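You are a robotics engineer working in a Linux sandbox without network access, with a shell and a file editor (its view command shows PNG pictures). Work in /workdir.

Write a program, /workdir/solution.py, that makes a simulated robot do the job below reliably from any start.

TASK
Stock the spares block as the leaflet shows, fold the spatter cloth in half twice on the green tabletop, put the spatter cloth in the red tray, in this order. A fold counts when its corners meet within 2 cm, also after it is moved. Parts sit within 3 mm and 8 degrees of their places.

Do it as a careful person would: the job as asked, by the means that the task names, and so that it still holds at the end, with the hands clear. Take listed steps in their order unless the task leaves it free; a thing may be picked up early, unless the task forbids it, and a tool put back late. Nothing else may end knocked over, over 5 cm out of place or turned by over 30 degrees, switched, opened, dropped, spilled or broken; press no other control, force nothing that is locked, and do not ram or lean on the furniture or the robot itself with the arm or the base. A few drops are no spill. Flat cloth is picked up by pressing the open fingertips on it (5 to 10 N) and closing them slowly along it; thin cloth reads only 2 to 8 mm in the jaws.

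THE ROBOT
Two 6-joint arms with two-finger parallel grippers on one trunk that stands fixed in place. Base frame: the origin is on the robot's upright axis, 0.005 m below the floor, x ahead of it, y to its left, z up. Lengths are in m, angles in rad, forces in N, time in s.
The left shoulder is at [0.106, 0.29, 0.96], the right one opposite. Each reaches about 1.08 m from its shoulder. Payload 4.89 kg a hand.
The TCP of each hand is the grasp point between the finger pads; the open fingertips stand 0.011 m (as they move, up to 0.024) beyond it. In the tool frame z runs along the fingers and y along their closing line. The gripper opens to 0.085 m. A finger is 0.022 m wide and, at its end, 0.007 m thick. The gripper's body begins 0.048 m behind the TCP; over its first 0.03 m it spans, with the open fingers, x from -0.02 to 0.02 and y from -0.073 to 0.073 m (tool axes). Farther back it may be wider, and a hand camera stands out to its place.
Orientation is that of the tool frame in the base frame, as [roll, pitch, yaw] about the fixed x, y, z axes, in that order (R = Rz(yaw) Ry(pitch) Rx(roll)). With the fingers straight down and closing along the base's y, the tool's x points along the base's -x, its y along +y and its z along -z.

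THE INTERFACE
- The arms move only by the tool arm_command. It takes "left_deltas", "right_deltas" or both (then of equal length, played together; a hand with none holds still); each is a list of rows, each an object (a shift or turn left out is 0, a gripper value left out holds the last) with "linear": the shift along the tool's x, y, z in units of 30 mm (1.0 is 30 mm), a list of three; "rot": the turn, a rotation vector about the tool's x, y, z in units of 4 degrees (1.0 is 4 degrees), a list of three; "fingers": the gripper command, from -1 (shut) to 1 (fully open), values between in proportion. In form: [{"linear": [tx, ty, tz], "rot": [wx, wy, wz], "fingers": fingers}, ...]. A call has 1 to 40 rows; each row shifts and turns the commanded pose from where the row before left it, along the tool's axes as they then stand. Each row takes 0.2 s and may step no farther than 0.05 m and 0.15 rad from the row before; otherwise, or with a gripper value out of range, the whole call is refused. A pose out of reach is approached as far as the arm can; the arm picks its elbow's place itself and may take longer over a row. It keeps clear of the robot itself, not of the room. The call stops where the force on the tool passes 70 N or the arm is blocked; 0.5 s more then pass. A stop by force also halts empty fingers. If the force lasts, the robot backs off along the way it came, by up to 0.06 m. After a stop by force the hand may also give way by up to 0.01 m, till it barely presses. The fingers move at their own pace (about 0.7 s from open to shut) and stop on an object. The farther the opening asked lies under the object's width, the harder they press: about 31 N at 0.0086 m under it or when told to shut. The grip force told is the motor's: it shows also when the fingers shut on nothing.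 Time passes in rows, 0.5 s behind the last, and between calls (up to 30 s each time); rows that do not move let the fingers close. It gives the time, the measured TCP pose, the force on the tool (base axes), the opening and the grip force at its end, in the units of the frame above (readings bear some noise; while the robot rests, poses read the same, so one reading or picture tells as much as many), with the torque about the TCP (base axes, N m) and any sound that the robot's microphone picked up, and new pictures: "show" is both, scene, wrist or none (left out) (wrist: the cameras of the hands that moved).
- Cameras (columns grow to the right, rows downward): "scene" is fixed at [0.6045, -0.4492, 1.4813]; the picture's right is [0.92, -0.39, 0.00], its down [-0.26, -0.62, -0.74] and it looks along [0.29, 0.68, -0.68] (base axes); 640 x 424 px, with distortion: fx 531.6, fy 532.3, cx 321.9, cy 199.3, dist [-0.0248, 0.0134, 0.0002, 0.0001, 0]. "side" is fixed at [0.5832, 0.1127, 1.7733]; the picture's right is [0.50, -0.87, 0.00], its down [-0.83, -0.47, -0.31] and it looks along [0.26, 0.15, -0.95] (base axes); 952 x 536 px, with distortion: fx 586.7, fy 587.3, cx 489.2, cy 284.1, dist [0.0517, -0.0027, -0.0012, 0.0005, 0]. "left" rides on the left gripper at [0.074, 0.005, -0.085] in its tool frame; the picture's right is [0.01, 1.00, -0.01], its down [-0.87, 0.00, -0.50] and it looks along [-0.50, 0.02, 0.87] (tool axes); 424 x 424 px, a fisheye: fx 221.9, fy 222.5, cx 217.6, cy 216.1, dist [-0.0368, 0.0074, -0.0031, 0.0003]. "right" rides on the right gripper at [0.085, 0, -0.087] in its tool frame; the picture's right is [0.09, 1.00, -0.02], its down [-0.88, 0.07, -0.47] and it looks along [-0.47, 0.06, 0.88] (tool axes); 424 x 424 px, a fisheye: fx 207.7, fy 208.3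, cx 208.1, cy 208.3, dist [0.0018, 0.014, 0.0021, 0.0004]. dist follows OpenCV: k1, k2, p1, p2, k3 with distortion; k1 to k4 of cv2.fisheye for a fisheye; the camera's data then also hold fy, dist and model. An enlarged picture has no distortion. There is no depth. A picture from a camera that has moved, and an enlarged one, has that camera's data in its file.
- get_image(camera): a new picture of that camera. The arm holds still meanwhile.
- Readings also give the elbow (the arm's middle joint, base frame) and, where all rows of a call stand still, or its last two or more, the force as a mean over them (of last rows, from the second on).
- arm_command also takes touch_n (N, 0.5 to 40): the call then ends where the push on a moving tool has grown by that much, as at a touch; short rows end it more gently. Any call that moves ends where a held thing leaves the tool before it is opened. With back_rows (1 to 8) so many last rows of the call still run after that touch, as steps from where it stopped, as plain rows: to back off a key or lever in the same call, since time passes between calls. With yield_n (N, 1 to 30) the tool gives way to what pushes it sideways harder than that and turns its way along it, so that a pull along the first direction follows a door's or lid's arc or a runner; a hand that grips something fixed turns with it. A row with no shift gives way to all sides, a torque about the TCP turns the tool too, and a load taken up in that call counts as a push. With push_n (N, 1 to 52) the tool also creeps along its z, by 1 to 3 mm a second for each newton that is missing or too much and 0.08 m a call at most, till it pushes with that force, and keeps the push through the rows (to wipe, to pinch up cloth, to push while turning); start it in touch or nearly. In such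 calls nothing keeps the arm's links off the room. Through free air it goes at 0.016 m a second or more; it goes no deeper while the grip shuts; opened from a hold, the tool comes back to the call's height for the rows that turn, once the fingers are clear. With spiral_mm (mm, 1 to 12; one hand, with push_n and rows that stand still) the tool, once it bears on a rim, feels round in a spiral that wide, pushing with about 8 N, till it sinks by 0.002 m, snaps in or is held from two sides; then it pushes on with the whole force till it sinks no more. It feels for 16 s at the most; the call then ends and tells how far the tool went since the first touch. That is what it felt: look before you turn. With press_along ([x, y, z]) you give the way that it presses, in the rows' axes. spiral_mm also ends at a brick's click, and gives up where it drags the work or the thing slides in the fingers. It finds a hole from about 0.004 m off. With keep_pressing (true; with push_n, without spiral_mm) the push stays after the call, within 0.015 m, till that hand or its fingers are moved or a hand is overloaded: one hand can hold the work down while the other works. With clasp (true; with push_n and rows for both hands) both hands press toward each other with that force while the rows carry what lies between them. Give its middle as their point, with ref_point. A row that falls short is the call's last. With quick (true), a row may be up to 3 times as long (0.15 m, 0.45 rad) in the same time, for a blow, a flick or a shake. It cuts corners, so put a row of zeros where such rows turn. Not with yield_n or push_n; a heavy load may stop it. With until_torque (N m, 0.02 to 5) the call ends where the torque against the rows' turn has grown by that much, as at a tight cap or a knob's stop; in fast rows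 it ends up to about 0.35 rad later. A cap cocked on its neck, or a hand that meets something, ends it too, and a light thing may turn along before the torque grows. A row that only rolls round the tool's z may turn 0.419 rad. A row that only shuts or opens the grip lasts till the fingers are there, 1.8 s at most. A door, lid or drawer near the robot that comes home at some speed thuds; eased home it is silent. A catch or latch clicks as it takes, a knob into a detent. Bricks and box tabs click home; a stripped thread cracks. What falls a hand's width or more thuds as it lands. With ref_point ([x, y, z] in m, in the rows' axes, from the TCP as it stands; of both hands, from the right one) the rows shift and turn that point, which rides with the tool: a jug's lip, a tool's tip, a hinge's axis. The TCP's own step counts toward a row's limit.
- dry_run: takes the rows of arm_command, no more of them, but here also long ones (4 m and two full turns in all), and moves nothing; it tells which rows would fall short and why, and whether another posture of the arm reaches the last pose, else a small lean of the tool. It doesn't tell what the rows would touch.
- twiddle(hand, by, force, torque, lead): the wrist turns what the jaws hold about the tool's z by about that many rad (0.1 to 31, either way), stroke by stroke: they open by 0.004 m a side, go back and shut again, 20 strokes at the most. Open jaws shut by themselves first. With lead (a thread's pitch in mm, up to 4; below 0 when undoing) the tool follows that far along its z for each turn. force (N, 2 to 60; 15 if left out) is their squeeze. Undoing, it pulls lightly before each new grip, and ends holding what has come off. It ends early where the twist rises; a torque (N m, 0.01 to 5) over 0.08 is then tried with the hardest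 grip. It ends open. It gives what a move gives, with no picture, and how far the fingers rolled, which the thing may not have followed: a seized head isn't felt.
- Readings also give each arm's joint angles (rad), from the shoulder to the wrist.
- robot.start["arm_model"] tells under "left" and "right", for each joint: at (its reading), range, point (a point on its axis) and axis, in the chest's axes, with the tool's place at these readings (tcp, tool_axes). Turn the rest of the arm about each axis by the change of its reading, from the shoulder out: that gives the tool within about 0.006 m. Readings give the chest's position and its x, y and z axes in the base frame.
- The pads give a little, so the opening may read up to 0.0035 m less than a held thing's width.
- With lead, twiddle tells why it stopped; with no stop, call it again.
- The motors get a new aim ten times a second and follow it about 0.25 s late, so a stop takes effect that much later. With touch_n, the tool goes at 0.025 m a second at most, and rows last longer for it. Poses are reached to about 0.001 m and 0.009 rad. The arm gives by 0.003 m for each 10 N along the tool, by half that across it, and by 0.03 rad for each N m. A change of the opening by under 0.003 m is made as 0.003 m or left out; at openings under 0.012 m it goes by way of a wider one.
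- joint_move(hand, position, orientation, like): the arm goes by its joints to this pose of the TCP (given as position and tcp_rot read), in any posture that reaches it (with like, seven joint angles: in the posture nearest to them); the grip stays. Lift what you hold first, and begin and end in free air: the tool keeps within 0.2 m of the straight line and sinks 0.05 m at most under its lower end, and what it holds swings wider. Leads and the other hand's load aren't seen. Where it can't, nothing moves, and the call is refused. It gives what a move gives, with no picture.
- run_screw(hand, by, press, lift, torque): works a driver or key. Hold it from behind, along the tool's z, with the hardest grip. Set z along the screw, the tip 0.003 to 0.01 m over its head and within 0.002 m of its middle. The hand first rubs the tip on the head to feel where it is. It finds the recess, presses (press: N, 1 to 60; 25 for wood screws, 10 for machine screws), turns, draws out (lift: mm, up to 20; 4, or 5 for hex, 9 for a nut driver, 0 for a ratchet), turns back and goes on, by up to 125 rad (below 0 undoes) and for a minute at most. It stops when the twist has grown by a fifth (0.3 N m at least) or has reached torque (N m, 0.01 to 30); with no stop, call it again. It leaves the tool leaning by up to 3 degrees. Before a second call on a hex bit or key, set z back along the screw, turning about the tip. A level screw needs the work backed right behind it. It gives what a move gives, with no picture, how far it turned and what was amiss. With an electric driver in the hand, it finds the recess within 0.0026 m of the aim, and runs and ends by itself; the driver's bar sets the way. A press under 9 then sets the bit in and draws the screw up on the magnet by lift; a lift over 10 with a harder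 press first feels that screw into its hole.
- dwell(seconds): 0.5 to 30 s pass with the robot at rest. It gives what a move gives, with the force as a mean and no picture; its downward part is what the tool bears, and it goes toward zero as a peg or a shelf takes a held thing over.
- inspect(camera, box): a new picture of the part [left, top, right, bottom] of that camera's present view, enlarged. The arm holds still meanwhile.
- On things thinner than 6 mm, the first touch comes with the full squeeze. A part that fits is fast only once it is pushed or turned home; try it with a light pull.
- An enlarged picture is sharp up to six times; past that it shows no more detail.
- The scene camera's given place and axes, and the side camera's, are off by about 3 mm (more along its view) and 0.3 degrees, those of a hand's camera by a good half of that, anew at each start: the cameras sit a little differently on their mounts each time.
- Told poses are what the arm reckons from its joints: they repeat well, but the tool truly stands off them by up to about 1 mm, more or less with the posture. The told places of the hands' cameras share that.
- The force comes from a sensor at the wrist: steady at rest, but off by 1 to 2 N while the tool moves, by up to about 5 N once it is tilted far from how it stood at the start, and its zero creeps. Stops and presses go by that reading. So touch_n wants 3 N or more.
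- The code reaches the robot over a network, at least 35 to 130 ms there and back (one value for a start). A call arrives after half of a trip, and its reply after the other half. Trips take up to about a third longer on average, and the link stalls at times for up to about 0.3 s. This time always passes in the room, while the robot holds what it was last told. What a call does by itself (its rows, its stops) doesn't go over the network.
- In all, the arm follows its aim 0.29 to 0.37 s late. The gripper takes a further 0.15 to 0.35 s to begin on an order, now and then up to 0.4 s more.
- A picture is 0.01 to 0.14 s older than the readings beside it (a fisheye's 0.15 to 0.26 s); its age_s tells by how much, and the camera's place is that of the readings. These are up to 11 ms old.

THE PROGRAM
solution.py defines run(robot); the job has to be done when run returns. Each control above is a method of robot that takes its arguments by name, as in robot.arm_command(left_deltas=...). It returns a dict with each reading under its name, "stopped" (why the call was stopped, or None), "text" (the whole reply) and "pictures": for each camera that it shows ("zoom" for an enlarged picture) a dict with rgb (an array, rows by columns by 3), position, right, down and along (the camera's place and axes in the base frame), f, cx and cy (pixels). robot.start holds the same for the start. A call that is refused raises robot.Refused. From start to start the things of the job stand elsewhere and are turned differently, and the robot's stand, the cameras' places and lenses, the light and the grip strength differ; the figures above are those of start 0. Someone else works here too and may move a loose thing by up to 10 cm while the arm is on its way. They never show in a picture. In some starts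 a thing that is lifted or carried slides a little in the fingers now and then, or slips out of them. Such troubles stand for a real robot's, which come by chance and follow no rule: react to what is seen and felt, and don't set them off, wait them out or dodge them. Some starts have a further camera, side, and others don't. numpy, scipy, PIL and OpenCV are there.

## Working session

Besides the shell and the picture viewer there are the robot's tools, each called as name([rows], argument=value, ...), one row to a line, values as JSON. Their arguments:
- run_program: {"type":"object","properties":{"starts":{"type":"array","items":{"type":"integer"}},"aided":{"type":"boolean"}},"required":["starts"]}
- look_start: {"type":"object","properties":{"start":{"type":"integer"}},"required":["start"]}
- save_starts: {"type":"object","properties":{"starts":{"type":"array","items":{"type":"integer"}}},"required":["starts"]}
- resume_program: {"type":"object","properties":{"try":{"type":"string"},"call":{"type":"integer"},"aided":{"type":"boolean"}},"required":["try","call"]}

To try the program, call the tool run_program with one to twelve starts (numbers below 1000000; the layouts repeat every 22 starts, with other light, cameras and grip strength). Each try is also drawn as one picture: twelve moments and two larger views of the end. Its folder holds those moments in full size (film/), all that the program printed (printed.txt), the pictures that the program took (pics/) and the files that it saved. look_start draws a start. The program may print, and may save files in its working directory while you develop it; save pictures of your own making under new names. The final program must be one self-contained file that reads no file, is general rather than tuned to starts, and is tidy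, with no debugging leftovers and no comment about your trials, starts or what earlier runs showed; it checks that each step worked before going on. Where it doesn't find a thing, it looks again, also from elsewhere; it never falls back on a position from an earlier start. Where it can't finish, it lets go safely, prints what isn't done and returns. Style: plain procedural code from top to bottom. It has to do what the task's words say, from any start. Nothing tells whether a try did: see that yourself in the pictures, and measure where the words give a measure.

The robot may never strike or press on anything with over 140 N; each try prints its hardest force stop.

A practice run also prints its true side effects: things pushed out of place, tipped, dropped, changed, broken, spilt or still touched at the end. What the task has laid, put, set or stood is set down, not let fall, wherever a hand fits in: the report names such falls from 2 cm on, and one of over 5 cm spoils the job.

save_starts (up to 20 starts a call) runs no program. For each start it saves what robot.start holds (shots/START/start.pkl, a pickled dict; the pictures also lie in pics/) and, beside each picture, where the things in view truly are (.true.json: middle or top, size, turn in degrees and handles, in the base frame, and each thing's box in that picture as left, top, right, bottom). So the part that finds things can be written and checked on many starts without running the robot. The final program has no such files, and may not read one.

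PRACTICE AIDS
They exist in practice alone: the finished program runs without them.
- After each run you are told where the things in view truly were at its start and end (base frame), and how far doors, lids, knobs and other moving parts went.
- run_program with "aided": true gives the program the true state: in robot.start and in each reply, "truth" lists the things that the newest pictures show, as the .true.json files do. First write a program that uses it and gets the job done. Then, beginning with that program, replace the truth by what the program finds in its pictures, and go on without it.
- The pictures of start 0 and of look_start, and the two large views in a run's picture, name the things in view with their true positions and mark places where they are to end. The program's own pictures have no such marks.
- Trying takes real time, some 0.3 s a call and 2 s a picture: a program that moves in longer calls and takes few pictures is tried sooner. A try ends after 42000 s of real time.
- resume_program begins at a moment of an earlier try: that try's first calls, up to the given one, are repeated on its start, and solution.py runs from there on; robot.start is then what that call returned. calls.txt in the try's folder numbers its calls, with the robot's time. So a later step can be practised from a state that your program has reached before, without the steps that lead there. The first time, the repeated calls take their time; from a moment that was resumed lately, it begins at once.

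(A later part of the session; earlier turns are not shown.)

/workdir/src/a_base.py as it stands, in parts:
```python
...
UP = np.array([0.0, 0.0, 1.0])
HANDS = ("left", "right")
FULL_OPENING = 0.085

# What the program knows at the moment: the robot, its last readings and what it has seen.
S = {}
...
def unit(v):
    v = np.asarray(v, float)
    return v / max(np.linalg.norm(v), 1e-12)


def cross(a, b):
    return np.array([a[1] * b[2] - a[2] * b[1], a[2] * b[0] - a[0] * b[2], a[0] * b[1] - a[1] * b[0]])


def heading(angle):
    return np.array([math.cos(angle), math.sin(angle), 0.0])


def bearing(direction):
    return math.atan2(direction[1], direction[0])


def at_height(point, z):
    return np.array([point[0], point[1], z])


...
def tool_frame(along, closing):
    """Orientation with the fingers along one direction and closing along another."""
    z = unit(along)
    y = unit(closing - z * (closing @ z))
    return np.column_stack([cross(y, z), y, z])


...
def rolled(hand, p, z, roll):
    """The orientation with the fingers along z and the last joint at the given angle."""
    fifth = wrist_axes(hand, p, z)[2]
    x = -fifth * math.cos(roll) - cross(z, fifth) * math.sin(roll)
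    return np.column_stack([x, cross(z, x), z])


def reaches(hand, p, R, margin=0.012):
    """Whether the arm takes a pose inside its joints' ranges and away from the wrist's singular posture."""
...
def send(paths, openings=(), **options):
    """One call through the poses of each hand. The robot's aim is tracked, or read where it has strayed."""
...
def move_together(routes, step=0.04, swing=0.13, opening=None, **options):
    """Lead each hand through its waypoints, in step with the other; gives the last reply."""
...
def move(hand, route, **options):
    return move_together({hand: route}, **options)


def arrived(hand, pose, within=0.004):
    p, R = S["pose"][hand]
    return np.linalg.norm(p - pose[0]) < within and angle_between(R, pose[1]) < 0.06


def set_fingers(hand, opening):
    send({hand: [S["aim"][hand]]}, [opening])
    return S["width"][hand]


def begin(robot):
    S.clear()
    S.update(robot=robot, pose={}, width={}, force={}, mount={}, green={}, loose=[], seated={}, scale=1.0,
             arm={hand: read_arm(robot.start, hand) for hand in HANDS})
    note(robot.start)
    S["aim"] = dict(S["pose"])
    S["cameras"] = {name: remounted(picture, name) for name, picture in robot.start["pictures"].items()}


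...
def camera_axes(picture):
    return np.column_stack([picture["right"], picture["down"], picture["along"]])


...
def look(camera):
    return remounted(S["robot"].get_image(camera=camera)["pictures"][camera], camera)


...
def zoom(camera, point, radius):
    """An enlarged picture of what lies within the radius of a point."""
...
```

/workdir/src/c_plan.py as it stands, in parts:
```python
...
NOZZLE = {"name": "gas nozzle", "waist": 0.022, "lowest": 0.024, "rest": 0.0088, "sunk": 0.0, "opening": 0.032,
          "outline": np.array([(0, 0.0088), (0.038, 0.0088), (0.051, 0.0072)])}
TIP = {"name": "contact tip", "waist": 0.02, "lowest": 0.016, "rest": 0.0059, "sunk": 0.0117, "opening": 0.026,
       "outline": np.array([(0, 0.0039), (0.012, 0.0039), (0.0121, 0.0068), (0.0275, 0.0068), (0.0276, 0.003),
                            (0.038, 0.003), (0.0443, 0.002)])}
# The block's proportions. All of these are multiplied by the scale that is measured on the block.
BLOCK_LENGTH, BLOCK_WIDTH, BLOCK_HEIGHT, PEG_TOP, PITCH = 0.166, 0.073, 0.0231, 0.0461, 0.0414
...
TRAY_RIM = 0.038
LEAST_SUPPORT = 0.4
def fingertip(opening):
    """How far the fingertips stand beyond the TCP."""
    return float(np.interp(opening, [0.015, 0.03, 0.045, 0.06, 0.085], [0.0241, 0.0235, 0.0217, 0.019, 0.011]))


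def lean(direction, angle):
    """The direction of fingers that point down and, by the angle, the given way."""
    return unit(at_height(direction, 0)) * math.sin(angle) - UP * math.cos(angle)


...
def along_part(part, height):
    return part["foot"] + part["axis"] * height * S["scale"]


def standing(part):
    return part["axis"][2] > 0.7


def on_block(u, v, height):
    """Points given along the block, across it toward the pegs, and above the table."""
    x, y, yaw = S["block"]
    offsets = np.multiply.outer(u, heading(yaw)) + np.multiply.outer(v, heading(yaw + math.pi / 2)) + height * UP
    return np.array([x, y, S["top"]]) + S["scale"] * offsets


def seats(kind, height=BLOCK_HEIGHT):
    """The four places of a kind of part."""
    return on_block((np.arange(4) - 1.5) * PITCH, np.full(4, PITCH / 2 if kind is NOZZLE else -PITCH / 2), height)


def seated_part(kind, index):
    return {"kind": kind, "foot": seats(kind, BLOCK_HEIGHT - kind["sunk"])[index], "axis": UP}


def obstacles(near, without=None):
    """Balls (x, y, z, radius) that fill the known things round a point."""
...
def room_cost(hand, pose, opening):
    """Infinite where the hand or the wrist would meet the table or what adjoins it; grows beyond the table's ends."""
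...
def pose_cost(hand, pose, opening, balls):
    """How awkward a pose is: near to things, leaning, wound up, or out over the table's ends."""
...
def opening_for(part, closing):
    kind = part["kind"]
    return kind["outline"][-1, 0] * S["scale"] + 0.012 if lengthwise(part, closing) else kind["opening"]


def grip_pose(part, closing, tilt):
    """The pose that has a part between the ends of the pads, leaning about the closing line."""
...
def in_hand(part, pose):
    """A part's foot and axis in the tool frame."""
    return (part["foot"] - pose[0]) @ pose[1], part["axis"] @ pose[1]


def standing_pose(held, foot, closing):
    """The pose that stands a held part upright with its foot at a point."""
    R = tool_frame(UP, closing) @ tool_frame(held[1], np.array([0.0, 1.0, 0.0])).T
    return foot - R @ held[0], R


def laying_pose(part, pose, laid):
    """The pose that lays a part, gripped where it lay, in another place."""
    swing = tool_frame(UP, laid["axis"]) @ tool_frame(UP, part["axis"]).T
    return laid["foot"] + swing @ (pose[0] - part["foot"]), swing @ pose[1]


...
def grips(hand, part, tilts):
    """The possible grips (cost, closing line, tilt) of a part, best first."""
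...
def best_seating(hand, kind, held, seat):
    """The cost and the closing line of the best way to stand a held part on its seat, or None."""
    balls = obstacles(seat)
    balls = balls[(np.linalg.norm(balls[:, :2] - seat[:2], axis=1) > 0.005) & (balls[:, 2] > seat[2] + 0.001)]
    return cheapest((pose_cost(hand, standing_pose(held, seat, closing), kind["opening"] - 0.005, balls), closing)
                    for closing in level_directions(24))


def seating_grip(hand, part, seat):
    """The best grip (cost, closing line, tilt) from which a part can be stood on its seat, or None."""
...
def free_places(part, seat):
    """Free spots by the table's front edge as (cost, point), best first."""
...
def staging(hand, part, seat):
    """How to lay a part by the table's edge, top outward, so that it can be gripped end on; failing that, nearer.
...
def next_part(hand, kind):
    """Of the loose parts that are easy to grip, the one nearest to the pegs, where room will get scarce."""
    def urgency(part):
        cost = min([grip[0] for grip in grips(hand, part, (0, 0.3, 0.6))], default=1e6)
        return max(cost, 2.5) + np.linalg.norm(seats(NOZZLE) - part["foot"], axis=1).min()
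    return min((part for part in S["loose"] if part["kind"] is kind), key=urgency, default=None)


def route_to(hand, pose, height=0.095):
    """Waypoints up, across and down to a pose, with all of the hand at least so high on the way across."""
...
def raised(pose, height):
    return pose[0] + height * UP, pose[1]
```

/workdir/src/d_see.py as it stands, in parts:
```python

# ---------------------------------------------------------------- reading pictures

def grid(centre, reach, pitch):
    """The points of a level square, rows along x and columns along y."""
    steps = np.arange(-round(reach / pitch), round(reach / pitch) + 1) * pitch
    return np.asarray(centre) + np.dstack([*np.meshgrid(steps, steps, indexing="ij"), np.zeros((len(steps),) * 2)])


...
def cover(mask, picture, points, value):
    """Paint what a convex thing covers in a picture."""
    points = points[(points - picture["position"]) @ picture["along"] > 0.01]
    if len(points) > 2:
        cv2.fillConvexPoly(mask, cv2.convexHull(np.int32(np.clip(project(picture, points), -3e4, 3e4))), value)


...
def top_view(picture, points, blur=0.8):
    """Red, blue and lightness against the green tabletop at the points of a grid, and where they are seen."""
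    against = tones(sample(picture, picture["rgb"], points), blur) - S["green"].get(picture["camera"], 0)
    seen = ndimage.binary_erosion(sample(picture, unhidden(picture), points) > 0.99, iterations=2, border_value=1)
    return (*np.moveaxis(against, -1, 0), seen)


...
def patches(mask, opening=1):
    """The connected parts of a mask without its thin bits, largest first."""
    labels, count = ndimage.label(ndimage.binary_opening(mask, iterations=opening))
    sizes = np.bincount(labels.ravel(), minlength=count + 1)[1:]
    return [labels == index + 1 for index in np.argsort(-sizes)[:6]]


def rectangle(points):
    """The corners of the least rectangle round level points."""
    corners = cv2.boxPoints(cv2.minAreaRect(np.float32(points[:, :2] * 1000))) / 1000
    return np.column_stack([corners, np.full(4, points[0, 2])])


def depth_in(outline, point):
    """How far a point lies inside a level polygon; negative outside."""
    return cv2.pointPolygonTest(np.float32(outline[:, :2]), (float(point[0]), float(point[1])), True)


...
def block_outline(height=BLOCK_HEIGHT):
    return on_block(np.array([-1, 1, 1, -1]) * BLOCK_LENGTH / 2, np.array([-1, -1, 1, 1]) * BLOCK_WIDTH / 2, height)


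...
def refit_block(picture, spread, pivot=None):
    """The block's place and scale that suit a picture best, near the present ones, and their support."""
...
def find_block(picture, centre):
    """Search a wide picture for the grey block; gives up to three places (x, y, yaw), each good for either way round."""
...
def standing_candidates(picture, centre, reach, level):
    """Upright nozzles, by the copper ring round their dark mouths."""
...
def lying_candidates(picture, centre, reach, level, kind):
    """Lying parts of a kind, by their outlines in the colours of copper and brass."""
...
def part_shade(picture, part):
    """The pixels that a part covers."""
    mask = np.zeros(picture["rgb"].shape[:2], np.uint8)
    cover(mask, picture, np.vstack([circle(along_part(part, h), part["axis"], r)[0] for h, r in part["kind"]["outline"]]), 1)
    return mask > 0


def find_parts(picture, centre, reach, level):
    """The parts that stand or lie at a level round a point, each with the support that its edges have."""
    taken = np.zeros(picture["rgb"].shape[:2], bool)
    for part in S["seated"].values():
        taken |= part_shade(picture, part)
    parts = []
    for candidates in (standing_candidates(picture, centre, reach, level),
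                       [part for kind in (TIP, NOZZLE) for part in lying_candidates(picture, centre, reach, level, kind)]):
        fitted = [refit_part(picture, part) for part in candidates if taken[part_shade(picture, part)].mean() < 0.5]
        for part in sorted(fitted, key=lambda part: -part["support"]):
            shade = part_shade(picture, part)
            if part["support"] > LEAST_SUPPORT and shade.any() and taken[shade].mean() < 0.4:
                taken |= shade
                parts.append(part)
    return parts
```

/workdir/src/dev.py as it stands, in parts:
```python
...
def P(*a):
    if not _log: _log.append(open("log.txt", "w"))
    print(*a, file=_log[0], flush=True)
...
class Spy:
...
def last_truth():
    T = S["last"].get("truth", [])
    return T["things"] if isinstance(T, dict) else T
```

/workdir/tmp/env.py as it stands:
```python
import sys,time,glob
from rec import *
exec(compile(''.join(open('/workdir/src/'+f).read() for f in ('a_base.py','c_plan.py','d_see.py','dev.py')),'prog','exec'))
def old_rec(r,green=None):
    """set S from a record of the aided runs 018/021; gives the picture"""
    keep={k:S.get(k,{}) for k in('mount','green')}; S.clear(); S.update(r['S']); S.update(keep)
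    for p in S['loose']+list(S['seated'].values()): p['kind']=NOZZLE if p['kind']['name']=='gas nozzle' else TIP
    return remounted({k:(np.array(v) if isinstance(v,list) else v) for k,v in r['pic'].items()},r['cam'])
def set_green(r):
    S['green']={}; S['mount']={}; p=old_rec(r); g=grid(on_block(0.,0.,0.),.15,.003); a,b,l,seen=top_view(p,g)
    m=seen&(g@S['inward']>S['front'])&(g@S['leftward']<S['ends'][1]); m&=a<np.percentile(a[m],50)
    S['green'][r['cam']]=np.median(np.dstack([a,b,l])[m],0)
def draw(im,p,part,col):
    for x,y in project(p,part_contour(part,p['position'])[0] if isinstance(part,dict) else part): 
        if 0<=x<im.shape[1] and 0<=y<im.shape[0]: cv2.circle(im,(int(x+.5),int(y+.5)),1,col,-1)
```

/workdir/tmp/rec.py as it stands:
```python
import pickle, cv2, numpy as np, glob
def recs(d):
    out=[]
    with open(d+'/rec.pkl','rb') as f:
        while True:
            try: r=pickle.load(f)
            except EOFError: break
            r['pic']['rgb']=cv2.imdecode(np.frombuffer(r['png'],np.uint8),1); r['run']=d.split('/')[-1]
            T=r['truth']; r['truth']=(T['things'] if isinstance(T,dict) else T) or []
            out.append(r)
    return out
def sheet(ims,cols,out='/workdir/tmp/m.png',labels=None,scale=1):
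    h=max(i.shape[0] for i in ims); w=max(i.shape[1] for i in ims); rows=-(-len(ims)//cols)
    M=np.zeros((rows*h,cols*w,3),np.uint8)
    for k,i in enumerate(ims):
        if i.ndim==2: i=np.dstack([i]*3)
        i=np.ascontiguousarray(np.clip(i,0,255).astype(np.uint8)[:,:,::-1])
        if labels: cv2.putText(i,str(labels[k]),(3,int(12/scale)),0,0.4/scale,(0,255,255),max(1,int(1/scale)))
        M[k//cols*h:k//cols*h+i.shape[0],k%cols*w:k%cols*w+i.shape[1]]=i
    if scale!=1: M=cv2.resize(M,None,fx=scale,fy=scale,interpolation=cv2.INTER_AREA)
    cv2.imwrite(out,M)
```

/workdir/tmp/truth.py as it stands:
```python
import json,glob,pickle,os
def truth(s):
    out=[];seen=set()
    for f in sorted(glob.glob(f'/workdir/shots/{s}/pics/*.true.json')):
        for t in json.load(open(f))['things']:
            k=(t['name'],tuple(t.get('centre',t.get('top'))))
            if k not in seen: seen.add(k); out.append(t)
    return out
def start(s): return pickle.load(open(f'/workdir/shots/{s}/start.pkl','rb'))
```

```bash
cd /workdir && python - <<'E'
s=open('src/d_see.py').read()
s=s.replace('''S["green"].get(picture["camera"], 0)''','''S["green"].get(picture["camera"], USUAL_GREEN)''')
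s=s.replace("# ---------------------------------------------------------------- reading pictures\n","# ---------------------------------------------------------------- reading pictures\n\n# The tones of a green tabletop, until they are measured for a camera.\nUSUAL_GREEN = np.array([-0.15, -0.15, 4.7])\n\n")
old=s[s.index("def find_parts("):]
new='''def find_parts(picture, centre, reach, level):
    """The loose parts that stand or lie at a level round a point, each with the support that its edges have."""
    taken = np.zeros(picture["rgb"].shape[:2], np.uint8)
    for a, b in zip(S["tray"], np.roll(S["tray"], 1, 0)):
        cover(taken, picture, np.array([at_height(end + 0.004 * way, S["top"] + height) for end in (a, b)
                                        for way in level_directions(6) for height in (0, TRAY_RIM)]), 1)
    for part in S["seated"].values():
        taken |= part_shade(picture, part)
    candidates = (standing_candidates(picture, centre, reach, level)
                  + [part for kind in KINDS for part in lying_candidates(picture, centre, reach, level, kind)])

    def is_free(part):
        shade = part_shade(picture, part)
        return shade.any() and taken[shade].mean() < 0.45

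    parts = []
    for part in sorted((refit_part(picture, part) for part in candidates if is_free(part)), key=lambda p: -p["support"]):
        if part["support"] > LEAST_SUPPORT and is_free(part):
            taken |= part_shade(picture, part)
            parts.append(part)
    return parts


def update_block(picture, spread, least=LEAST_SUPPORT, pivot=None):
    """Take the block's place from a picture if it shows the block near the present one."""
    block, scale, support = refit_block(picture, spread, pivot)
    if support > least:
        S["block"], S["scale"] = block, scale
        S["seated"] = {(name, index): seated_part(part["kind"], index) for (name, index), part in S["seated"].items()}
    return support > least


def search_block(picture, places, resize):
    """Take the best of some rough places of the block, either way round, if the picture bears it out."""
    before, spread, fits = S["block"], (0.004, 0.004, 0.04, resize), []
    for x, y, yaw in places:
        for S["block"] in ((x, y, yaw), (x, y, yaw + math.pi)):
            fits.append(refit_block(picture, spread))
    S["block"] = max(fits, key=lambda fit: fit[2], default=(before,))[0]
    if fits and update_block(picture, spread, 0.33):
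        return True
    S["block"] = before
    return False


def check_seat(picture, kind, index):
    """Note whether a picture shows a part upright and home on its seat."""
    part = seated_part(kind, index)
    seen = refit_part(picture, part, 0.0012)
    S["seated"].pop((kind["name"], index), None)
    if seen["support"] > 0.33 and np.linalg.norm(seen["foot"] - part["foot"]) < 0.004:
        S["seated"][kind["name"], index] = part
    return (kind["name"], index) in S["seated"]


# ---------------------------------------------------------------- finding the tray, the table and the cloth

def find_tray(picture, centre, reach):
    """The area that shows of the red tray and its corners, or no area and None."""
    mask = True
    for height in (TRAY_RIM, 0):
        points = grid(at_height(centre, S["top"] + height), reach, 0.003)
        red, blue, light, seen = top_view(picture, points)
        mask = mask & seen & (red > 0.72) & (red + blue > 0.4) & (light > -1.6)
    for patch in patches(mask, 2):
        corners = rectangle(points[patch])
        sides, area = np.linalg.norm(corners[1:3] - corners[:2], axis=1), patch.sum() * 0.003 ** 2
        if sides.max() < 0.3 and area > 0.008:
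            return area, corners
    return 0.0, None


def measure_green(picture):
    """Note the tones of the tabletop round the tray as this camera gives them."""
    S["green"][picture["camera"]] = np.zeros(3)
    *tone, seen = top_view(picture, grid(S["tray"].mean(0), 0.26, 0.004))
    tone = np.dstack(tone)[seen]
    tone = tone[tone[:, 2] > np.percentile(tone[:, 2], 60) - 0.6]
    S["green"][picture["camera"]] = np.median(tone[tone[:, 0] <= np.percentile(tone[:, 0], 30)], 0)


def find_table(picture):
    """Note the green tabletop's front edge and how far it goes to either side."""
    points = grid(at_height(S["tray"].mean(0), S["top"]), 0.8, 0.004)
    red, blue, light, seen = top_view(picture, points, 1.0)
    for green in patches(seen & (abs(red) < 0.085) & (abs(blue) < 0.13) & (light > -0.55), 2)[:1]:
        rim = points[green & ~ndimage.binary_erosion(green) & ndimage.binary_erosion(seen, iterations=3)]
        depths = rim @ np.array([heading(bearing(S["tray"].mean(0)) + a) for a in np.arange(-1, 1, 0.005)]).T
        on_edge = depths < depths.min(0, initial=9) + 0.008
        edge = rim[on_edge[:, on_edge.sum(0).argmax()]]
        if len(edge) > 50:
            along = cv2.fitLine(np.float32(edge[:, :2] * 1000), cv2.DIST_HUBER, 0, 0.01, 0.001)[:2, 0]
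            inward = cross(at_height(along, 0), UP)
            S["inward"] = inward * np.sign(inward @ edge[0])
            S["leftward"] = cross(UP, S["inward"])
            S["front"] = np.median(edge @ S["inward"]) - 0.002
            S["ends"] = np.percentile(rim @ S["leftward"], (1, 97))
            return True
    return False


def cloth_patch(picture, centre, reach, pitch, height=0.002):
    """A grid of points, where it is seen, and the cloth in it or None."""
    points = grid(at_height(centre, S["top"] + height), reach, pitch)
    red, blue, light, seen = top_view(picture, points)
    mask = (seen & (red - blue > 0.4) & (red > 0.17) & (red < 0.7) & (light > -1.3)
            & (points @ S["leftward"] < S["ends"][1] - 0.03) & (points @ S["inward"] > S["front"] - 0.08))
    found = [patch for patch in patches(mask, round(0.009 / pitch))[:1] if patch.sum() * pitch ** 2 > 0.004]
    return points, seen, ndimage.binary_dilation(found[0], iterations=round(0.009 / pitch), mask=mask) if found else None


def hull(points):
    return points[cv2.convexHull(np.float32(points[:, :2]), returnPoints=False)[:, 0]]
'''
s=s.replace(old,new)
open('src/d_see.py','w').write(s)
s=open('src/c_plan.py').read()
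s=s.replace("# The block's proportions.","KINDS = (NOZZLE, TIP)\n# The block's proportions.")
open('src/c_plan.py','w').write(s)
s=open('src/a_base.py').read()
s=s.replace('''def set_fingers(''','''def go(hand, route, **options):
    """Move through free air; whether the hand got there."""
    return not move(hand, route, **options)["stopped"] and arrived(hand, route[-1], 0.008)


def set_fingers(''')
s=s.replace("mount={}, green={}, loose=[], seated={}, scale=1.0,\n","mount={}, green={}, loose=[], seated={}, scale=1.0,\n             top=USUAL_TABLE_HEIGHT, block=None, cloth=None, done=0,\n")
s=s.replace("FULL_OPENING = 0.085\n","FULL_OPENING = 0.085\nUSUAL_TABLE_HEIGHT = 0.75\n")
open('src/a_base.py','w').write(s)
E
cat > src/e_survey.py <<'E'


# ---------------------------------------------------------------- looking the work over

def require(condition, trouble):
    if not condition:
        raise RuntimeError(trouble)


def nearest_hand(point):
    return min(HANDS, key=lambda hand: np.linalg.norm(point - S["arm"][hand]["shoulder"]))


def view_pose(hand, point, distance, roll=0.0):
    """Fingers toward a point from a distance, leaning no more than the reach asks."""
    outward = point - S["arm"][hand]["shoulder"]
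    for tilt in np.arange(0, 1.0, 0.05):
        z = lean(outward, tilt)
        pose = point - distance * z, rolled(hand, point - distance * z, z, roll)
        if reaches(hand, *pose):
            break
    return pose


def rest_pose(hand, azimuth=0.0):
    p = at_height(S["arm"][hand]["shoulder"] + 0.4 * heading(azimuth), S["top"] + 0.38)
    return p, tool_frame(-UP, heading(azimuth + math.pi / 2))


def go_high(poses):
    """Bring hands up and then across to poses high above the table; a hand without a pose goes to rest."""
    routes = {}
    for hand in HANDS:
        (p, R), goal = S["aim"][hand], poses.get(hand, rest_pose(hand))
        if not arrived(hand, goal, 0.03):
            z = max(p[2], goal[0][2])
            while z > p[2] and not reaches(hand, at_height(p, z), R):
                z -= 0.02
            routes[hand] = [(at_height(p, max(z, p[2])), R), goal]
    if routes:
        move_together(routes)


def on_table(depth, side, height=0.0):
    """The point so far behind the table's front edge, at a place along it."""
    return S["inward"] * (S["front"] + depth) + S["leftward"] * side + UP * (S["top"] + height)


def locate_tray(pictures):
    sightings = [find_tray(picture, np.array([0.7, 0.0]), 1.0) for picture in pictures]
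    S["tray"] = max(sightings, key=lambda sighting: sighting[0])[1]
    return S["tray"] is not None


def find_workplace():
    """Find the red tray, looking round if need be, and from there the table."""
    found = locate_tray(S["cameras"].values())
    for azimuth in (0.0, 0.7, -0.7, None):
        for nearer in (0.18, 0.3) if found else ():
            middle = S["tray"].mean(0)
            hand = nearest_hand(middle)
            spot = middle - nearer * unit(at_height(middle - S["arm"][hand]["shoulder"], 0))
            go_high({hand: view_pose(hand, spot, 0.36)})
            picture = look(hand)
            measure_green(picture)
            if find_table(picture) and depth_behind_edge(middle) > 0.05:
                return hand
        require(azimuth is not None, "the red tray on the green tabletop was not found")
        go_high({hand: rest_pose(hand, azimuth) for hand in HANDS})
        S["green"] = {}
        found = locate_tray([look(camera) for camera in S["cameras"]])


def depth_behind_edge(point):
    return point @ S["inward"] - S["front"]


def overlook(hand, attempt=0):
    """From high above, note where the table's edge, the tray, the cloth and the block are; whether all were seen."""
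    side, roll = ((-0.04, 0.0), (-0.14, 0.6), (0.04, -0.6))[attempt % 3]
    spot = on_table(0.14, S["tray"].mean(0) @ S["leftward"] + side)
    go_high({hand: view_pose(hand, spot, 0.34, roll)})
    picture = look(hand)
    if hand not in S["green"]:
        measure_green(picture)
    find_table(picture)
    area, corners = find_tray(picture, S["tray"].mean(0), 0.35)
    if area > 0.02:
        S["tray"] = corners
    points, _, cloth = cloth_patch(picture, spot, 0.7, 0.003)
    if cloth is not None:
        S["cloth"] = hull(points[cloth])
    for place in find_block(picture, spot):
        close = zoom(hand, at_height(place, S["top"] + BLOCK_HEIGHT), 0.12)
        if search_block(close, [place], 0.0 if S["mount"] else 0.06):
            for kind in KINDS:
                for index in range(4):
                    check_seat(close, kind, index)
            return S["cloth"] is not None
    return False


def find_work(hand):
    require(any(overlook(hand, attempt) for attempt in range(3)), "the spares block or the cloth was not found")


def missing(kind):
    return [index for index in range(4) if (kind["name"], index) not in S["seated"]]


def gather_parts(hand):
    """From the high view, search round the block till all loose parts are seen clearly or nothing is left to search."""
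    block, outline, found = on_block(0.0, 0.0, 0.0), block_outline(), []
    for depth, side in ((0.14, 0.0), (0.14, -0.19), (0.36, -0.19), (0.36, 0.02), (0.14, -0.42), (0.14, 0.16)):
        centre = on_table(depth, min(block @ S["leftward"], S["ends"][1] - 0.12) + side)
        picture = zoom(hand, centre, 0.17)
        found += [part for part in find_parts(picture, centre, 0.2, S["top"]) if depth_in(outline, part["foot"]) < 0]
        if depth_in(outline, centre) > -0.1:
            found += [part for part in find_parts(picture, block, 0.11, S["top"] + BLOCK_HEIGHT * S["scale"])
                      if depth_in(outline, along_part(part, 0.022)) > 0]
        S["loose"] = []
        for part in sorted(found, key=lambda part: -part["support"]):
            waist = along_part(part, 0.022)
            if (depth_behind_edge(waist) > -0.005 and waist @ S["leftward"] < S["ends"][1] + 0.12
                    and sum(other["kind"] is part["kind"] for other in S["loose"]) < len(missing(part["kind"]))
                    and all(np.linalg.norm(cross(along_part(other, 0.022) - waist, unit(picture["position"] - waist)))
                            > 0.009 for other in S["loose"])):
                S["loose"].append(part)
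        if sum(part["support"] > 0.45 for part in S["loose"]) + len(S["seated"]) == 8:
            break


def touch_table(hand):
    """The table's height as the fingertips feel it at a free place."""
    for _, point in free_places(None, on_block(0.0, 0.0, 0.0)):
        p, R = view_pose(hand, point, fingertip(0))
        p = p + 0.011 * abs(R[2, 0]) * UP + 0.007 * abs(R[2, 1]) * UP
        if pose_cost(hand, (p, R), 0, obstacles(point)) < 1.5 and go(hand, route_to(hand, raised((p, R), 0.016)), opening=0):
            touched = move(hand, [raised((p, R), -0.014)], step=0.002, touch_n=4)["stopped"]
            error = (S["pose"][hand][0] - p)[2]
            move(hand, [raised((p, R), 0.07)])
            if touched and abs(error) < 0.012:
                return S["top"] + error
    raise RuntimeError("the tabletop could not be felt")


def solve_sightings(sightings, top, doubt):
    """The block's middle, its scale and the errors of the camera's mount that best suit sightings of the block."""
    rows = [np.diag([0, 0, 1 / doubt, 0] + [1 / 0.002] * 3 + [1 / 0.003] * 3)]
    values = [rows[0][2] * top]
    for picture, middle, scale in sightings:
        ray, axes = middle - picture["position"], camera_axes(picture)
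        rows.append(np.column_stack([np.eye(3), -ray / scale, -axes, -np.cross(axes.T, ray).T]) / 0.0003)
        values.append(picture["position"] / 0.0003)
    rows, values = np.vstack(rows), np.concatenate(values)
    solution = np.linalg.lstsq(rows, values, rcond=None)[0]
    return solution, np.abs(rows @ solution - values).max()


def sight_block(hand):
    """Sightings (picture, middle, scale) of the block from all round that agree with each other, or None."""
    sightings = []
    for distance, roll in ((0.24, -1.4), (0.13, -1.4), (0.13, 0.0), (0.13, 1.4)):
        middle = on_block(0.0, 0.0, 0.03)
        move(hand, [view_pose(hand, middle, distance, roll)])
        picture = zoom(hand, middle, 0.1)
        if not (update_block(picture, (0.006, 0.006, 0.02, 0.04), 0.5)
                or search_block(picture, find_block(picture, middle), 0.06)):
            return None
        sightings.append((picture, on_block(0.0, 0.0, 0.0), S["scale"]))
        solution, misfit = solve_sightings(sightings, S["top"], 0.03)
        if misfit > 6:
            return None
        S.update(block=(*solution[:2], S["block"][2]), top=solution[2], scale=solution[3])
    return sightings


def calibrate(hand):
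    """Measure the table's height, the block's scale and how the hand's camera sits on its mount."""
    for _ in range(3):
        sightings = sight_block(hand)
        find_work(hand)
        if sightings:
            break
    require(sightings, "the spares block could not be measured")
    S["mount"][hand] = np.split(solve_sightings(sightings, S["top"], 0.03)[0][4:], 2)
    gather_parts(hand)
    top = touch_table(hand)
    solution = solve_sightings(sightings, top, 0.0005)[0]
    S["mount"][hand] = np.split(solution[4:], 2)
    for part in S["loose"]:
        part["foot"] = part["foot"] + (top - S["top"]) * UP
    S.update(top=top, scale=solution[3])


def survey(hand, attempt):
    """Look the work over anew; gives the hand that is nearest to the block."""
    if not overlook(hand, attempt):
        find_work(hand)
    if hand != nearest_hand(on_block(0.0, 0.0, 0.0)):
        hand = nearest_hand(on_block(0.0, 0.0, 0.0))
        find_work(hand)
    if hand in S["mount"]:
        gather_parts(hand)
    else:
        calibrate(hand)
    return hand
E
cat > src/f_parts.py <<'E'


# ---------------------------------------------------------------- stocking the block

def holding(hand):
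    return S["width"][hand] > 0.005


def look_at_part(hand, part):
    """Measure a part from close by; whether it is still about where it was."""
    middle = along_part(part, 0.024)
    picture = zoom(hand, middle, 0.045)
    seen = [refit_part(picture, part)]
    if seen[0]["support"] < 0.48:
        level = part["foot"][2] - (0 if standing(part) else part["kind"]["rest"] * S["scale"])
        seen += [other for other in find_parts(picture, middle, 0.06, level)
                 if other["kind"] is part["kind"] and np.linalg.norm(along_part(other, 0.024) - middle) < 0.018]
    best = max(seen, key=lambda other: other["support"])
    if best["support"] > LEAST_SUPPORT:
        part.update(best)
    return best["support"] > LEAST_SUPPORT


def take(hand, part, closing, tilt):
    """Grip a part; gives how it sits in the hand, or None."""
    pose, opening = grip_pose(part, closing, tilt), opening_for(part, closing)
    if not go(hand, route_to(hand, raised(pose, 0.036 if standing(part) else 0.016)), opening=opening):
        return None
    level = 0.0
    if abs(tilt) < 1:
        move(hand, [pose], step=0.005, touch_n=4)
    elif move(hand, [raised(pose, -0.005)], step=0.002, touch_n=4)["stopped"]:
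        level = (S["pose"][hand][0] - pose[0])[2] + 0.002
        move(hand, [raised(pose, level - 0.001)])
    if not arrived(hand, pose, 0.007):
        return None
    if set_fingers(hand, 0) < 0.009 * S["scale"]:
        set_fingers(hand, opening)
        return None
    S["taken"] = (S["aim"][hand], opening)
    return in_hand(part, raised(S["pose"][hand], -level))


def set_down(hand, pose, opening):
    """Lower what the hand holds to a pose, let go and lift the hand; whether it got there with the part."""
    if not (go(hand, route_to(hand, raised(pose, 0.014))) and holding(hand)):
        return False
    move(hand, [raised(pose, -0.0005)], step=0.003, touch_n=3)
    set_fingers(hand, opening)
    S["taken"] = None
    return go(hand, [raised(pose, 0.06)])


def put_back(hand):
    """Return a held part to where it was taken, and leave the fingers open."""
    if S["taken"] and holding(hand):
        set_down(hand, *S["taken"])
    require(not (S["taken"] and holding(hand)), "a part could not be put back")
    S["taken"] = None


def hover_over_seat(hand, kind, held, index):
    """Carry a part over its seat and measure the block from there; gives the pose that stands it there, or None."""
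    for _ in range(3):
        seat = seats(kind)[index]
        seating = best_seating(hand, kind, held, seat)
        if not seating:
            return None
        above = raised(standing_pose(held, seat, seating[1]), 0.044 if kind is NOZZLE else 0.032)
        if not (go(hand, route_to(hand, above)) and holding(hand)):
            return None
        if update_block(zoom(hand, seat + 0.01 * UP, 0.075), (0.002, 0.002, 0.02, 0), 0.34, seat):
            return standing_pose(held, seats(kind)[index], seating[1])
        find_work(hand)
    return None


def insert(hand, kind, pose):
    """Lower a held part onto its peg or into its hole, feeling for it if it meets the rim; whether it went on."""
    start, end, enough = (0.034, 0.0005, 0.014) if kind is NOZZLE else (0.009, -0.008, -0.005)
    if not go(hand, [raised(pose, start)]):
        return False
    move(hand, [raised(pose, end)], step=0.004 if kind is NOZZLE else 0.002, touch_n=3)
    for radius in (4, 9):
        before = S["pose"][hand][0][2]
        if before < pose[0][2] + enough:
            return True
        send({hand: [S["aim"][hand]] * 2}, push_n=8, spiral_mm=radius, press_along=(-UP @ pose[1]).tolist())
        if S["pose"][hand][0][2] < before - 0.005:
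            return True
    return False


def seat_part(hand, part, index):
    """Take one part to its seat, by way of the table's edge if it has to be gripped anew; whether it sits."""
    kind, seat = part["kind"], seats(part["kind"])[index]
    for _, closing, tilt in grips(hand, part, (0, 0.25, 0.5, 0.7))[:1]:
        plan = seating_grip(hand, part, seat) if standing(part) else staging(hand, part, seat)
        closing, tilt = plan[1:3] if plan else (closing, tilt)
        go(hand, route_to(hand, raised(grip_pose(part, closing, tilt), 0.06)), opening=opening_for(part, closing))
    for regrips in range(4):
        if not look_at_part(hand, part):
            return False
        grip = seating_grip(hand, part, seat)
        if grip and (regrips or standing(part) or grip[0] < 3):
            break
        plan = staging(hand, part, seat)
        if grip and not plan:
            break
        if not (plan and regrips < 3 and take(hand, part, *plan[1:3])
                and set_down(hand, laying_pose(part, S["aim"][hand], plan[3]), opening_for(part, plan[1]))):
            return False
        part.update(plan[3])
    held = take(hand, part, *grip[1:])
    S["loose"] = [other for other in S["loose"] if other is not part]
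    pose = held and hover_over_seat(hand, kind, held, index)
    if not (pose and insert(hand, kind, pose)):
        return False
    set_fingers(hand, S["width"][hand] + 0.009)
    S["taken"] = None
    move(hand, [(at_height(S["aim"][hand][0], pose[0][2] + 0.06), pose[1])], step=0.02)
    picture = zoom(hand, seat + 0.02 * UP, 0.08)
    update_block(picture, (0.0012, 0.0012, 0.015, 0), 0.3, seat)
    return check_seat(picture, kind, index)


def stock_block(hand):
    """The nozzles onto the pegs, then the contact tips into the holes, the farthest seat first."""
    hand, setbacks, fruitless = survey(hand, 0), 0, 0
    while kind := next((kind for kind in KINDS if missing(kind)), None):
        index = max(missing(kind), key=lambda i: np.linalg.norm(seats(kind)[i] - S["arm"][hand]["shoulder"]))
        part = next_part(hand, kind)
        worked = part is not None and seat_part(hand, part, index)
        setbacks, fruitless = setbacks + (not worked), 0 if worked else fruitless + 1
        if not worked or len(S["seated"]) == 8:
            put_back(hand)
            require(setbacks < 16 and fruitless < 6, f"a {kind['name']} could not be {'seated' if part else 'found'}")
            hand = survey(hand, max(fruitless - 1, 0))
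E
sed -i 's/block=None, cloth=None, done=0,/block=None, cloth=None, taken=None,/' src/a_base.py
cd tmp && sed -i "s/'d_see.py','dev.py'/'d_see.py','e_survey.py','f_parts.py','dev.py'/" env.py && cat > t7.py <<'E'
from env import *
from truth import *
class Rb: pass
for s in range(40):
    r=Rb(); r.start=start(s); begin(r); t=[t for t in truth(s) if t['name']=='red tray'][0]; t0=time.time(); o=''
    for n,p in S['cameras'].items():
        a,c=find_tray(p,np.array([.7,0]),1.); o+=f" {n[:2]} {a*1e4:.0f}/{np.linalg.norm(c.mean(0)[:2]-t['top'][:2])*1000:.0f}" if a else f" {n[:2]} -"
    print(s,o,end=' |' if s%2==0 else '\n')
print(time.time()-t0)
E
python t7.py
```

```text
0  sc 444/5 ri - le - si 463/4 |1  sc 423/6 ri - le - si 437/2
2  sc 461/5 ri - le - si 477/5 |3  sc 348/19 ri - le - si 357/3
4  sc 406/6 ri - le - si 310/16 |5  sc 367/14 ri - le - si 390/3
6  sc 440/4 ri 156/69 le - si 459/4 |7  sc 412/7 ri - le - si 439/2
8  sc 436/23 ri - le - si 464/2 |9  sc 434/11 ri - le - si 452/7
10  sc 470/6 ri - le - si 488/4 |11  sc 479/6 ri - le - si 509/4
12  sc 484/4 ri - le - si 460/8 |13  sc 424/4 ri - le - si 433/5
14  sc 436/16 ri - le - si 352/6 |15  sc 389/5 ri - le 128/14 si 407/4
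16  sc 332/32 ri - le - si 390/5 |17  sc 407/19 ri - le - si 447/2
18  sc 474/7 ri - le - si 472/4 |19  sc 400/10 ri - le - si 421/5
20  sc 371/18 ri - le 127/48 si 410/3 |21  sc 451/12 ri - le - si 485/4
22  sc 459/2 ri - le - si 460/5 |23  sc 426/7 ri - le - si 431/3
24  sc 446/17 ri - le - si 472/7 |25  sc 350/13 ri - le - si 392/2
26  sc 403/4 ri - le - si 426/2 |27  sc 369/14 ri - le - si 407/5
28  sc 425/6 ri - le - si 361/12 |29  sc 408/7 ri - le - si 379/4
30  sc 436/15 ri - le - si 308/21 |31  sc 437/14 ri - le - si 463/5
32  sc 379/2 ri - le - si 480/4 |33  sc 493/4 ri - le - si 486/7
34  sc 433/17 ri - le - si 477/7 |35  sc 415/3 ri - le - si 410/5
36  sc 445/11 ri - le - si 468/6 |37  sc 414/7 ri - le - si 418/5
38  sc 347/18 ri - le - si 374/11 |39  sc 398/11 ri - le - si 429/10
0.4917104244232178
```

```bash
cd /workdir && cat >> src/dev.py <<'E'

def short(v):
    if isinstance(v, dict): return (f"{v['kind']['name'][0]}{'S' if standing(v) else 'L'}{(v['foot'] * 1000).round().astype(int).tolist()}s{v.get('support', 0):.2f}" if "foot" in v else v.get("name", "{}")[:3])
    if isinstance(v, np.ndarray): return str(v.round(4).tolist()) if v.size <= 4 else "A"
    if isinstance(v, (tuple, list)): return "(" + ",".join(short(x) for x in v[:8]) + ")"
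    if isinstance(v, float): return f"{v:.4f}"
    return str(v)
def trace(*names, only_bad=False, after=None):
    for name in names:
        def wrap(f, name=name):
            def g(*a, **k):
                r = f(*a, **k)
                if not only_bad or r is None or r is False or r is np.False_:
                    P(S["robot"].n, round(S.get("t", 0)), name, short(a)[:90], "->", short(r)[:60], after() if after else "")
                return r
            return g
        globals()[name] = wrap(globals()[name])
def world():
    T = last_truth(); o = f"top {S['top']:.4f} sc {S['scale']:.3f} blk {short(S['block'])} front {S['front']:.3f}@{math.degrees(bearing(S['inward'])):.1f} ends {short(S['ends'])} seated {len(S['seated'])} loose {short(S['loose'])}"
    for t in T:
        if t["name"] == "green tabletop": o += f" TRUE top {t['top'][2]} front {heading(math.radians(t['yaw'] + 90)) @ t['top'] - 0.345:.3f}@{t['yaw'] + 90}"
    return o
E
cat > src/x13.py <<'E'

trace("find_workplace", "touch_table", "seat_part")
trace("survey", after=world)
trace("overlook", "sight_block", "look_at_part", "take", "set_down", "hover_over_seat", "insert", "go", "update_block", "staging", only_bad=True)
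def run(robot):
    begin(Spy(robot))
    try:
        stock_block(find_workplace())
    except RuntimeError as e:
        print("FAILED", e)
    go_high({})
E
cat > mk <<'E'
#!/bin/bash
cd /workdir; cat src/a_base.py src/c_plan.py src/d_see.py src/e_survey.py src/f_parts.py $(ls src/g_*.py 2>/dev/null) src/dev.py src/$1.py > solution.py && python -c "import solution"
E
chmod +x mk; ./mk x13
```

```text
(no output)
```

run_program(starts=[1,3], aided=true)

```text
start 1: the program ran to its end; ended at 39 s after 22 calls; force stops 0; side effects: none; picture: runs/022_start1/film.png
truly, at the start (base frame, m): spares block middle [0.92, 0.103, 0.768], turned 63.0 degrees; gas nozzle middle [0.85, -0.041, 0.771], turned -51.0 degrees; contact tip middle [0.79, -0.091, 0.75], turned 45.0 degrees; gas nozzle middle [0.801, -0.019, 0.771], turned 28.0 degrees; contact tip middle [0.754, -0.117, 0.75], turned 52.0 degrees; gas nozzle middle [0.665, -0.146, 0.771], turned -169.0 degrees; contact tip middle [0.852, -0.124, 0.75], turned 57.0 degrees; gas nozzle middle [0.918, -0.035, 0.771], turned 39.0 degrees; contact tip middle [0.832, -0.168, 0.75], turned 55.0 degrees; spatter cloth middle [0.768, -0.36, 0.746], its own corners [[0.753, -0.158, 0.745], [0.566, -0.365, 0.746], [0.794, -0.549, 0.745], [0.955, -0.365, 0.745]], 97% lying open; green tabletop top [0.611, -0.714, 0.744], turned -129.0 degrees; red tray top [1.023, -0.206, 0.748], turned -134.0 degrees; blue work t-shirt middle [0.45, -0.623, 0.767], its own corners (two of the hem, then the upper outer ends) [[0.631, -0.516, 0.745], [0.484, -0.577, 0.745], [0.518, -0.722, 0.756], [0.587, -0.572, 0.76]], the middle of its top edge [0.359, -0.759, 0.785], 23% lying open; black paint tin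 middle [0.797, 0.347, 0.805], turned 136.0 degrees
truly, at the end (base frame, m): spares block middle [0.92, 0.103, 0.768], turned 63.0 degrees; gas nozzle middle [0.85, -0.041, 0.771], turned -51.0 degrees; contact tip middle [0.79, -0.091, 0.75], turned 45.0 degrees; gas nozzle middle [0.801, -0.019, 0.771], turned 28.0 degrees; contact tip middle [0.754, -0.117, 0.75], turned 52.0 degrees; gas nozzle middle [0.665, -0.146, 0.771], turned -169.0 degrees; contact tip middle [0.852, -0.124, 0.75], turned 57.0 degrees; gas nozzle middle [0.918, -0.035, 0.771], turned 39.0 degrees; contact tip middle [0.832, -0.168, 0.75], turned 55.0 degrees; spatter cloth middle [0.768, -0.36, 0.746], its own corners [[0.753, -0.158, 0.745], [0.566, -0.365, 0.746], [0.794, -0.549, 0.745], [0.955, -0.365, 0.745]], 97% lying open; green tabletop top [0.611, -0.714, 0.744], turned -129.0 degrees; red tray top [1.023, -0.206, 0.748], turned -134.0 degrees; blue work t-shirt middle [0.45, -0.623, 0.767], its own corners (two of the hem, then the upper outer ends) [[0.631, -0.516, 0.745], [0.484, -0.577, 0.745], [0.518, -0.722, 0.756], [0.587, -0.572, 0.76]], the middle of its top edge [0.359, -0.759, 0.785], 23% lying open
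FAILED the tabletop could not be felt

start 3: the program ran to its end; ended at 29 s after 19 calls; force stops 0; side effects: none; picture: runs/022_start3/film.png
truly, at the start (base frame, m): spares block middle [0.808, 0.37, 0.766], turned -88.0 degrees; gas nozzle middle [0.734, 0.411, 0.769], turned -30.0 degrees; contact tip middle [0.747, 0.266, 0.75], turned 69.0 degrees; gas nozzle middle [0.728, 0.49, 0.769], turned -54.0 degrees; contact tip middle [0.697, 0.226, 0.75], turned 79.0 degrees; gas nozzle middle [0.744, 0.35, 0.769], turned -34.0 degrees; contact tip middle [0.792, 0.183, 0.75], turned 87.0 degrees; gas nozzle middle [0.682, 0.306, 0.769], turned -128.0 degrees; contact tip middle [0.913, 0.191, 0.75], turned 83.0 degrees; spatter cloth middle [0.88, 0.034, 0.745], its own corners [[0.741, 0.181, 0.745], [0.726, -0.097, 0.746], [1.019, -0.097, 0.745], [1.028, 0.147, 0.745]], 97% lying open; green tabletop top [0.934, -0.369, 0.744], turned -96.0 degrees; red tray top [0.994, 0.322, 0.748], turned -112.0 degrees; water bottle middle [0.57, 0.681, 0.88], turned 150.0 degrees; blue work t-shirt middle [0.749, -0.38, 0.766], its own corners (two of the hem, then the upper outer ends) [[0.843, -0.191, 0.745], [0.752, -0.323, 0.745], [0.86, -0.426, 0.756], [0.837, -0.263, 0.76]], the middle of its top edge [0.747, -0.543, 0.785], 23% lying open
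truly, at the end (base frame, m): spares block middle [0.808, 0.37, 0.766], turned -88.0 degrees; gas nozzle middle [0.734, 0.411, 0.769], turned -30.0 degrees; contact tip middle [0.747, 0.266, 0.75], turned 69.0 degrees; gas nozzle middle [0.728, 0.49, 0.769], turned -54.0 degrees; contact tip middle [0.697, 0.226, 0.75], turned 79.0 degrees; gas nozzle middle [0.744, 0.35, 0.769], turned -34.0 degrees; contact tip middle [0.792, 0.183, 0.75], turned 87.0 degrees; gas nozzle middle [0.682, 0.306, 0.769], turned -128.0 degrees; contact tip middle [0.913, 0.191, 0.75], turned 83.0 degrees; spatter cloth middle [0.88, 0.034, 0.745], its own corners [[0.741, 0.181, 0.745], [0.726, -0.097, 0.746], [1.019, -0.097, 0.745], [1.028, 0.147, 0.745]], 97% lying open; green tabletop top [0.934, -0.369, 0.744], turned -96.0 degrees; red tray top [0.994, 0.322, 0.748], turned -112.0 degrees; water bottle middle [0.57, 0.681, 0.88], turned 150.0 degrees
FAILED the tabletop could not be felt
```

```bash
cd /workdir && cat runs/022_start*/log.txt; cut -c1-200 runs/022_start3/calls.txt | tail -5; cd tmp; python - <<'E'
from env import *
for d in ('022_start1','022_start3'):
    R=recs('/workdir/runs/'+d); r=R[-1]; old_rec(r); S['last']={'truth':r['truth']}; print(world(), r['S']['mount']); print(S['tray'].mean(0), len(S['cloth']))
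    for c,pt in free_places(None,on_block(0.,0.,0.))[:3]:
        p,Rr=view_pose('left',pt,fingertip(0)); print(pt,pose_cost('left',(p,Rr),0,obstacles(pt)),room_cost('left',(p,Rr),0),reaches('left',p,Rr))
E
```

```text
2 4 find_workplace () -> right 
2 4 find_workplace () -> left 
15 20.9 s get_image
16 21.2 s inspect
17 21.8 s inspect
18 24.2 s inspect
19 28.6 s arm_command
top 0.7444 sc 1.040 blk (0.9197,0.1036,1.0906) front 0.568@-39.1 ends [-0.2015, 0.6888] seated 0 loose (gS[917, -35, 744]s0.63,gS[849, -40, 744]s0.60,gS[800, -18, 744]s0.60,cL[772, -73, 751]s0.54,cL[832, -110, 751]s0.48) TRUE top 0.744 front 0.579@-39.0 {'left': [array([-0.0002,  0.0003,  0.0004]), array([ 0.0021, -0.0008, -0.0004])]}
[ 1.0178 -0.2063  0.7444] 27
[ 0.7151 -0.1167  0.    ] inf inf False
[ 0.7309 -0.0973  0.    ] inf inf False
[ 0.7234 -0.059   0.    ] inf inf False
top 0.7447 sc 0.961 blk (0.8069,0.3695,4.7432) front 0.613@-6.1 ends [-0.187, 0.5917] seated 0 loose (gS[680, 307, 745]s0.57,gS[745, 352, 745]s0.56,cL[675, 231, 750]s0.54,gS[727, 490, 745]s0.53,cL[726, 274, 750]s0.52,gS[734, 413, 745]s0.50,cL[890, 194, 750]s0.46) TRUE top 0.744 front 0.622@-6.0 {'left': [array([ 0., -0., -0.]), array([ 0.0003, -0.0003, -0.0001])]}
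[0.9898 0.3186 0.7447] 20
[0.6875 0.3822 0.    ] inf inf False
[0.6854 0.0808 0.    ] inf inf False
[0.6636 0.1585 0.    ] inf inf False
```

```bash
cd /workdir/tmp; python - <<'E'
from env import *
ims=[]
for d in ('022_start1','022_start3'):
    R=recs('/workdir/runs/'+d); print([(r['n'],r['tags'][1]) for r in R][-9:])
    ims+=[r['pic']['rgb'] for r in R[-8:-3]]
sheet(ims,5,scale=.8)
E
```

```text
[(8, 'overlook'), (10, 'sight_block'), (12, 'sight_block'), (14, 'sight_block'), (16, 'sight_block'), (18, 'overlook'), (19, 'overlook'), (20, 'gather_parts'), (21, 'gather_parts')]
[(5, 'overlook'), (7, 'sight_block'), (9, 'sight_block'), (11, 'sight_block'), (13, 'sight_block'), (15, 'overlook'), (16, 'overlook'), (17, 'gather_parts'), (18, 'gather_parts')]
```

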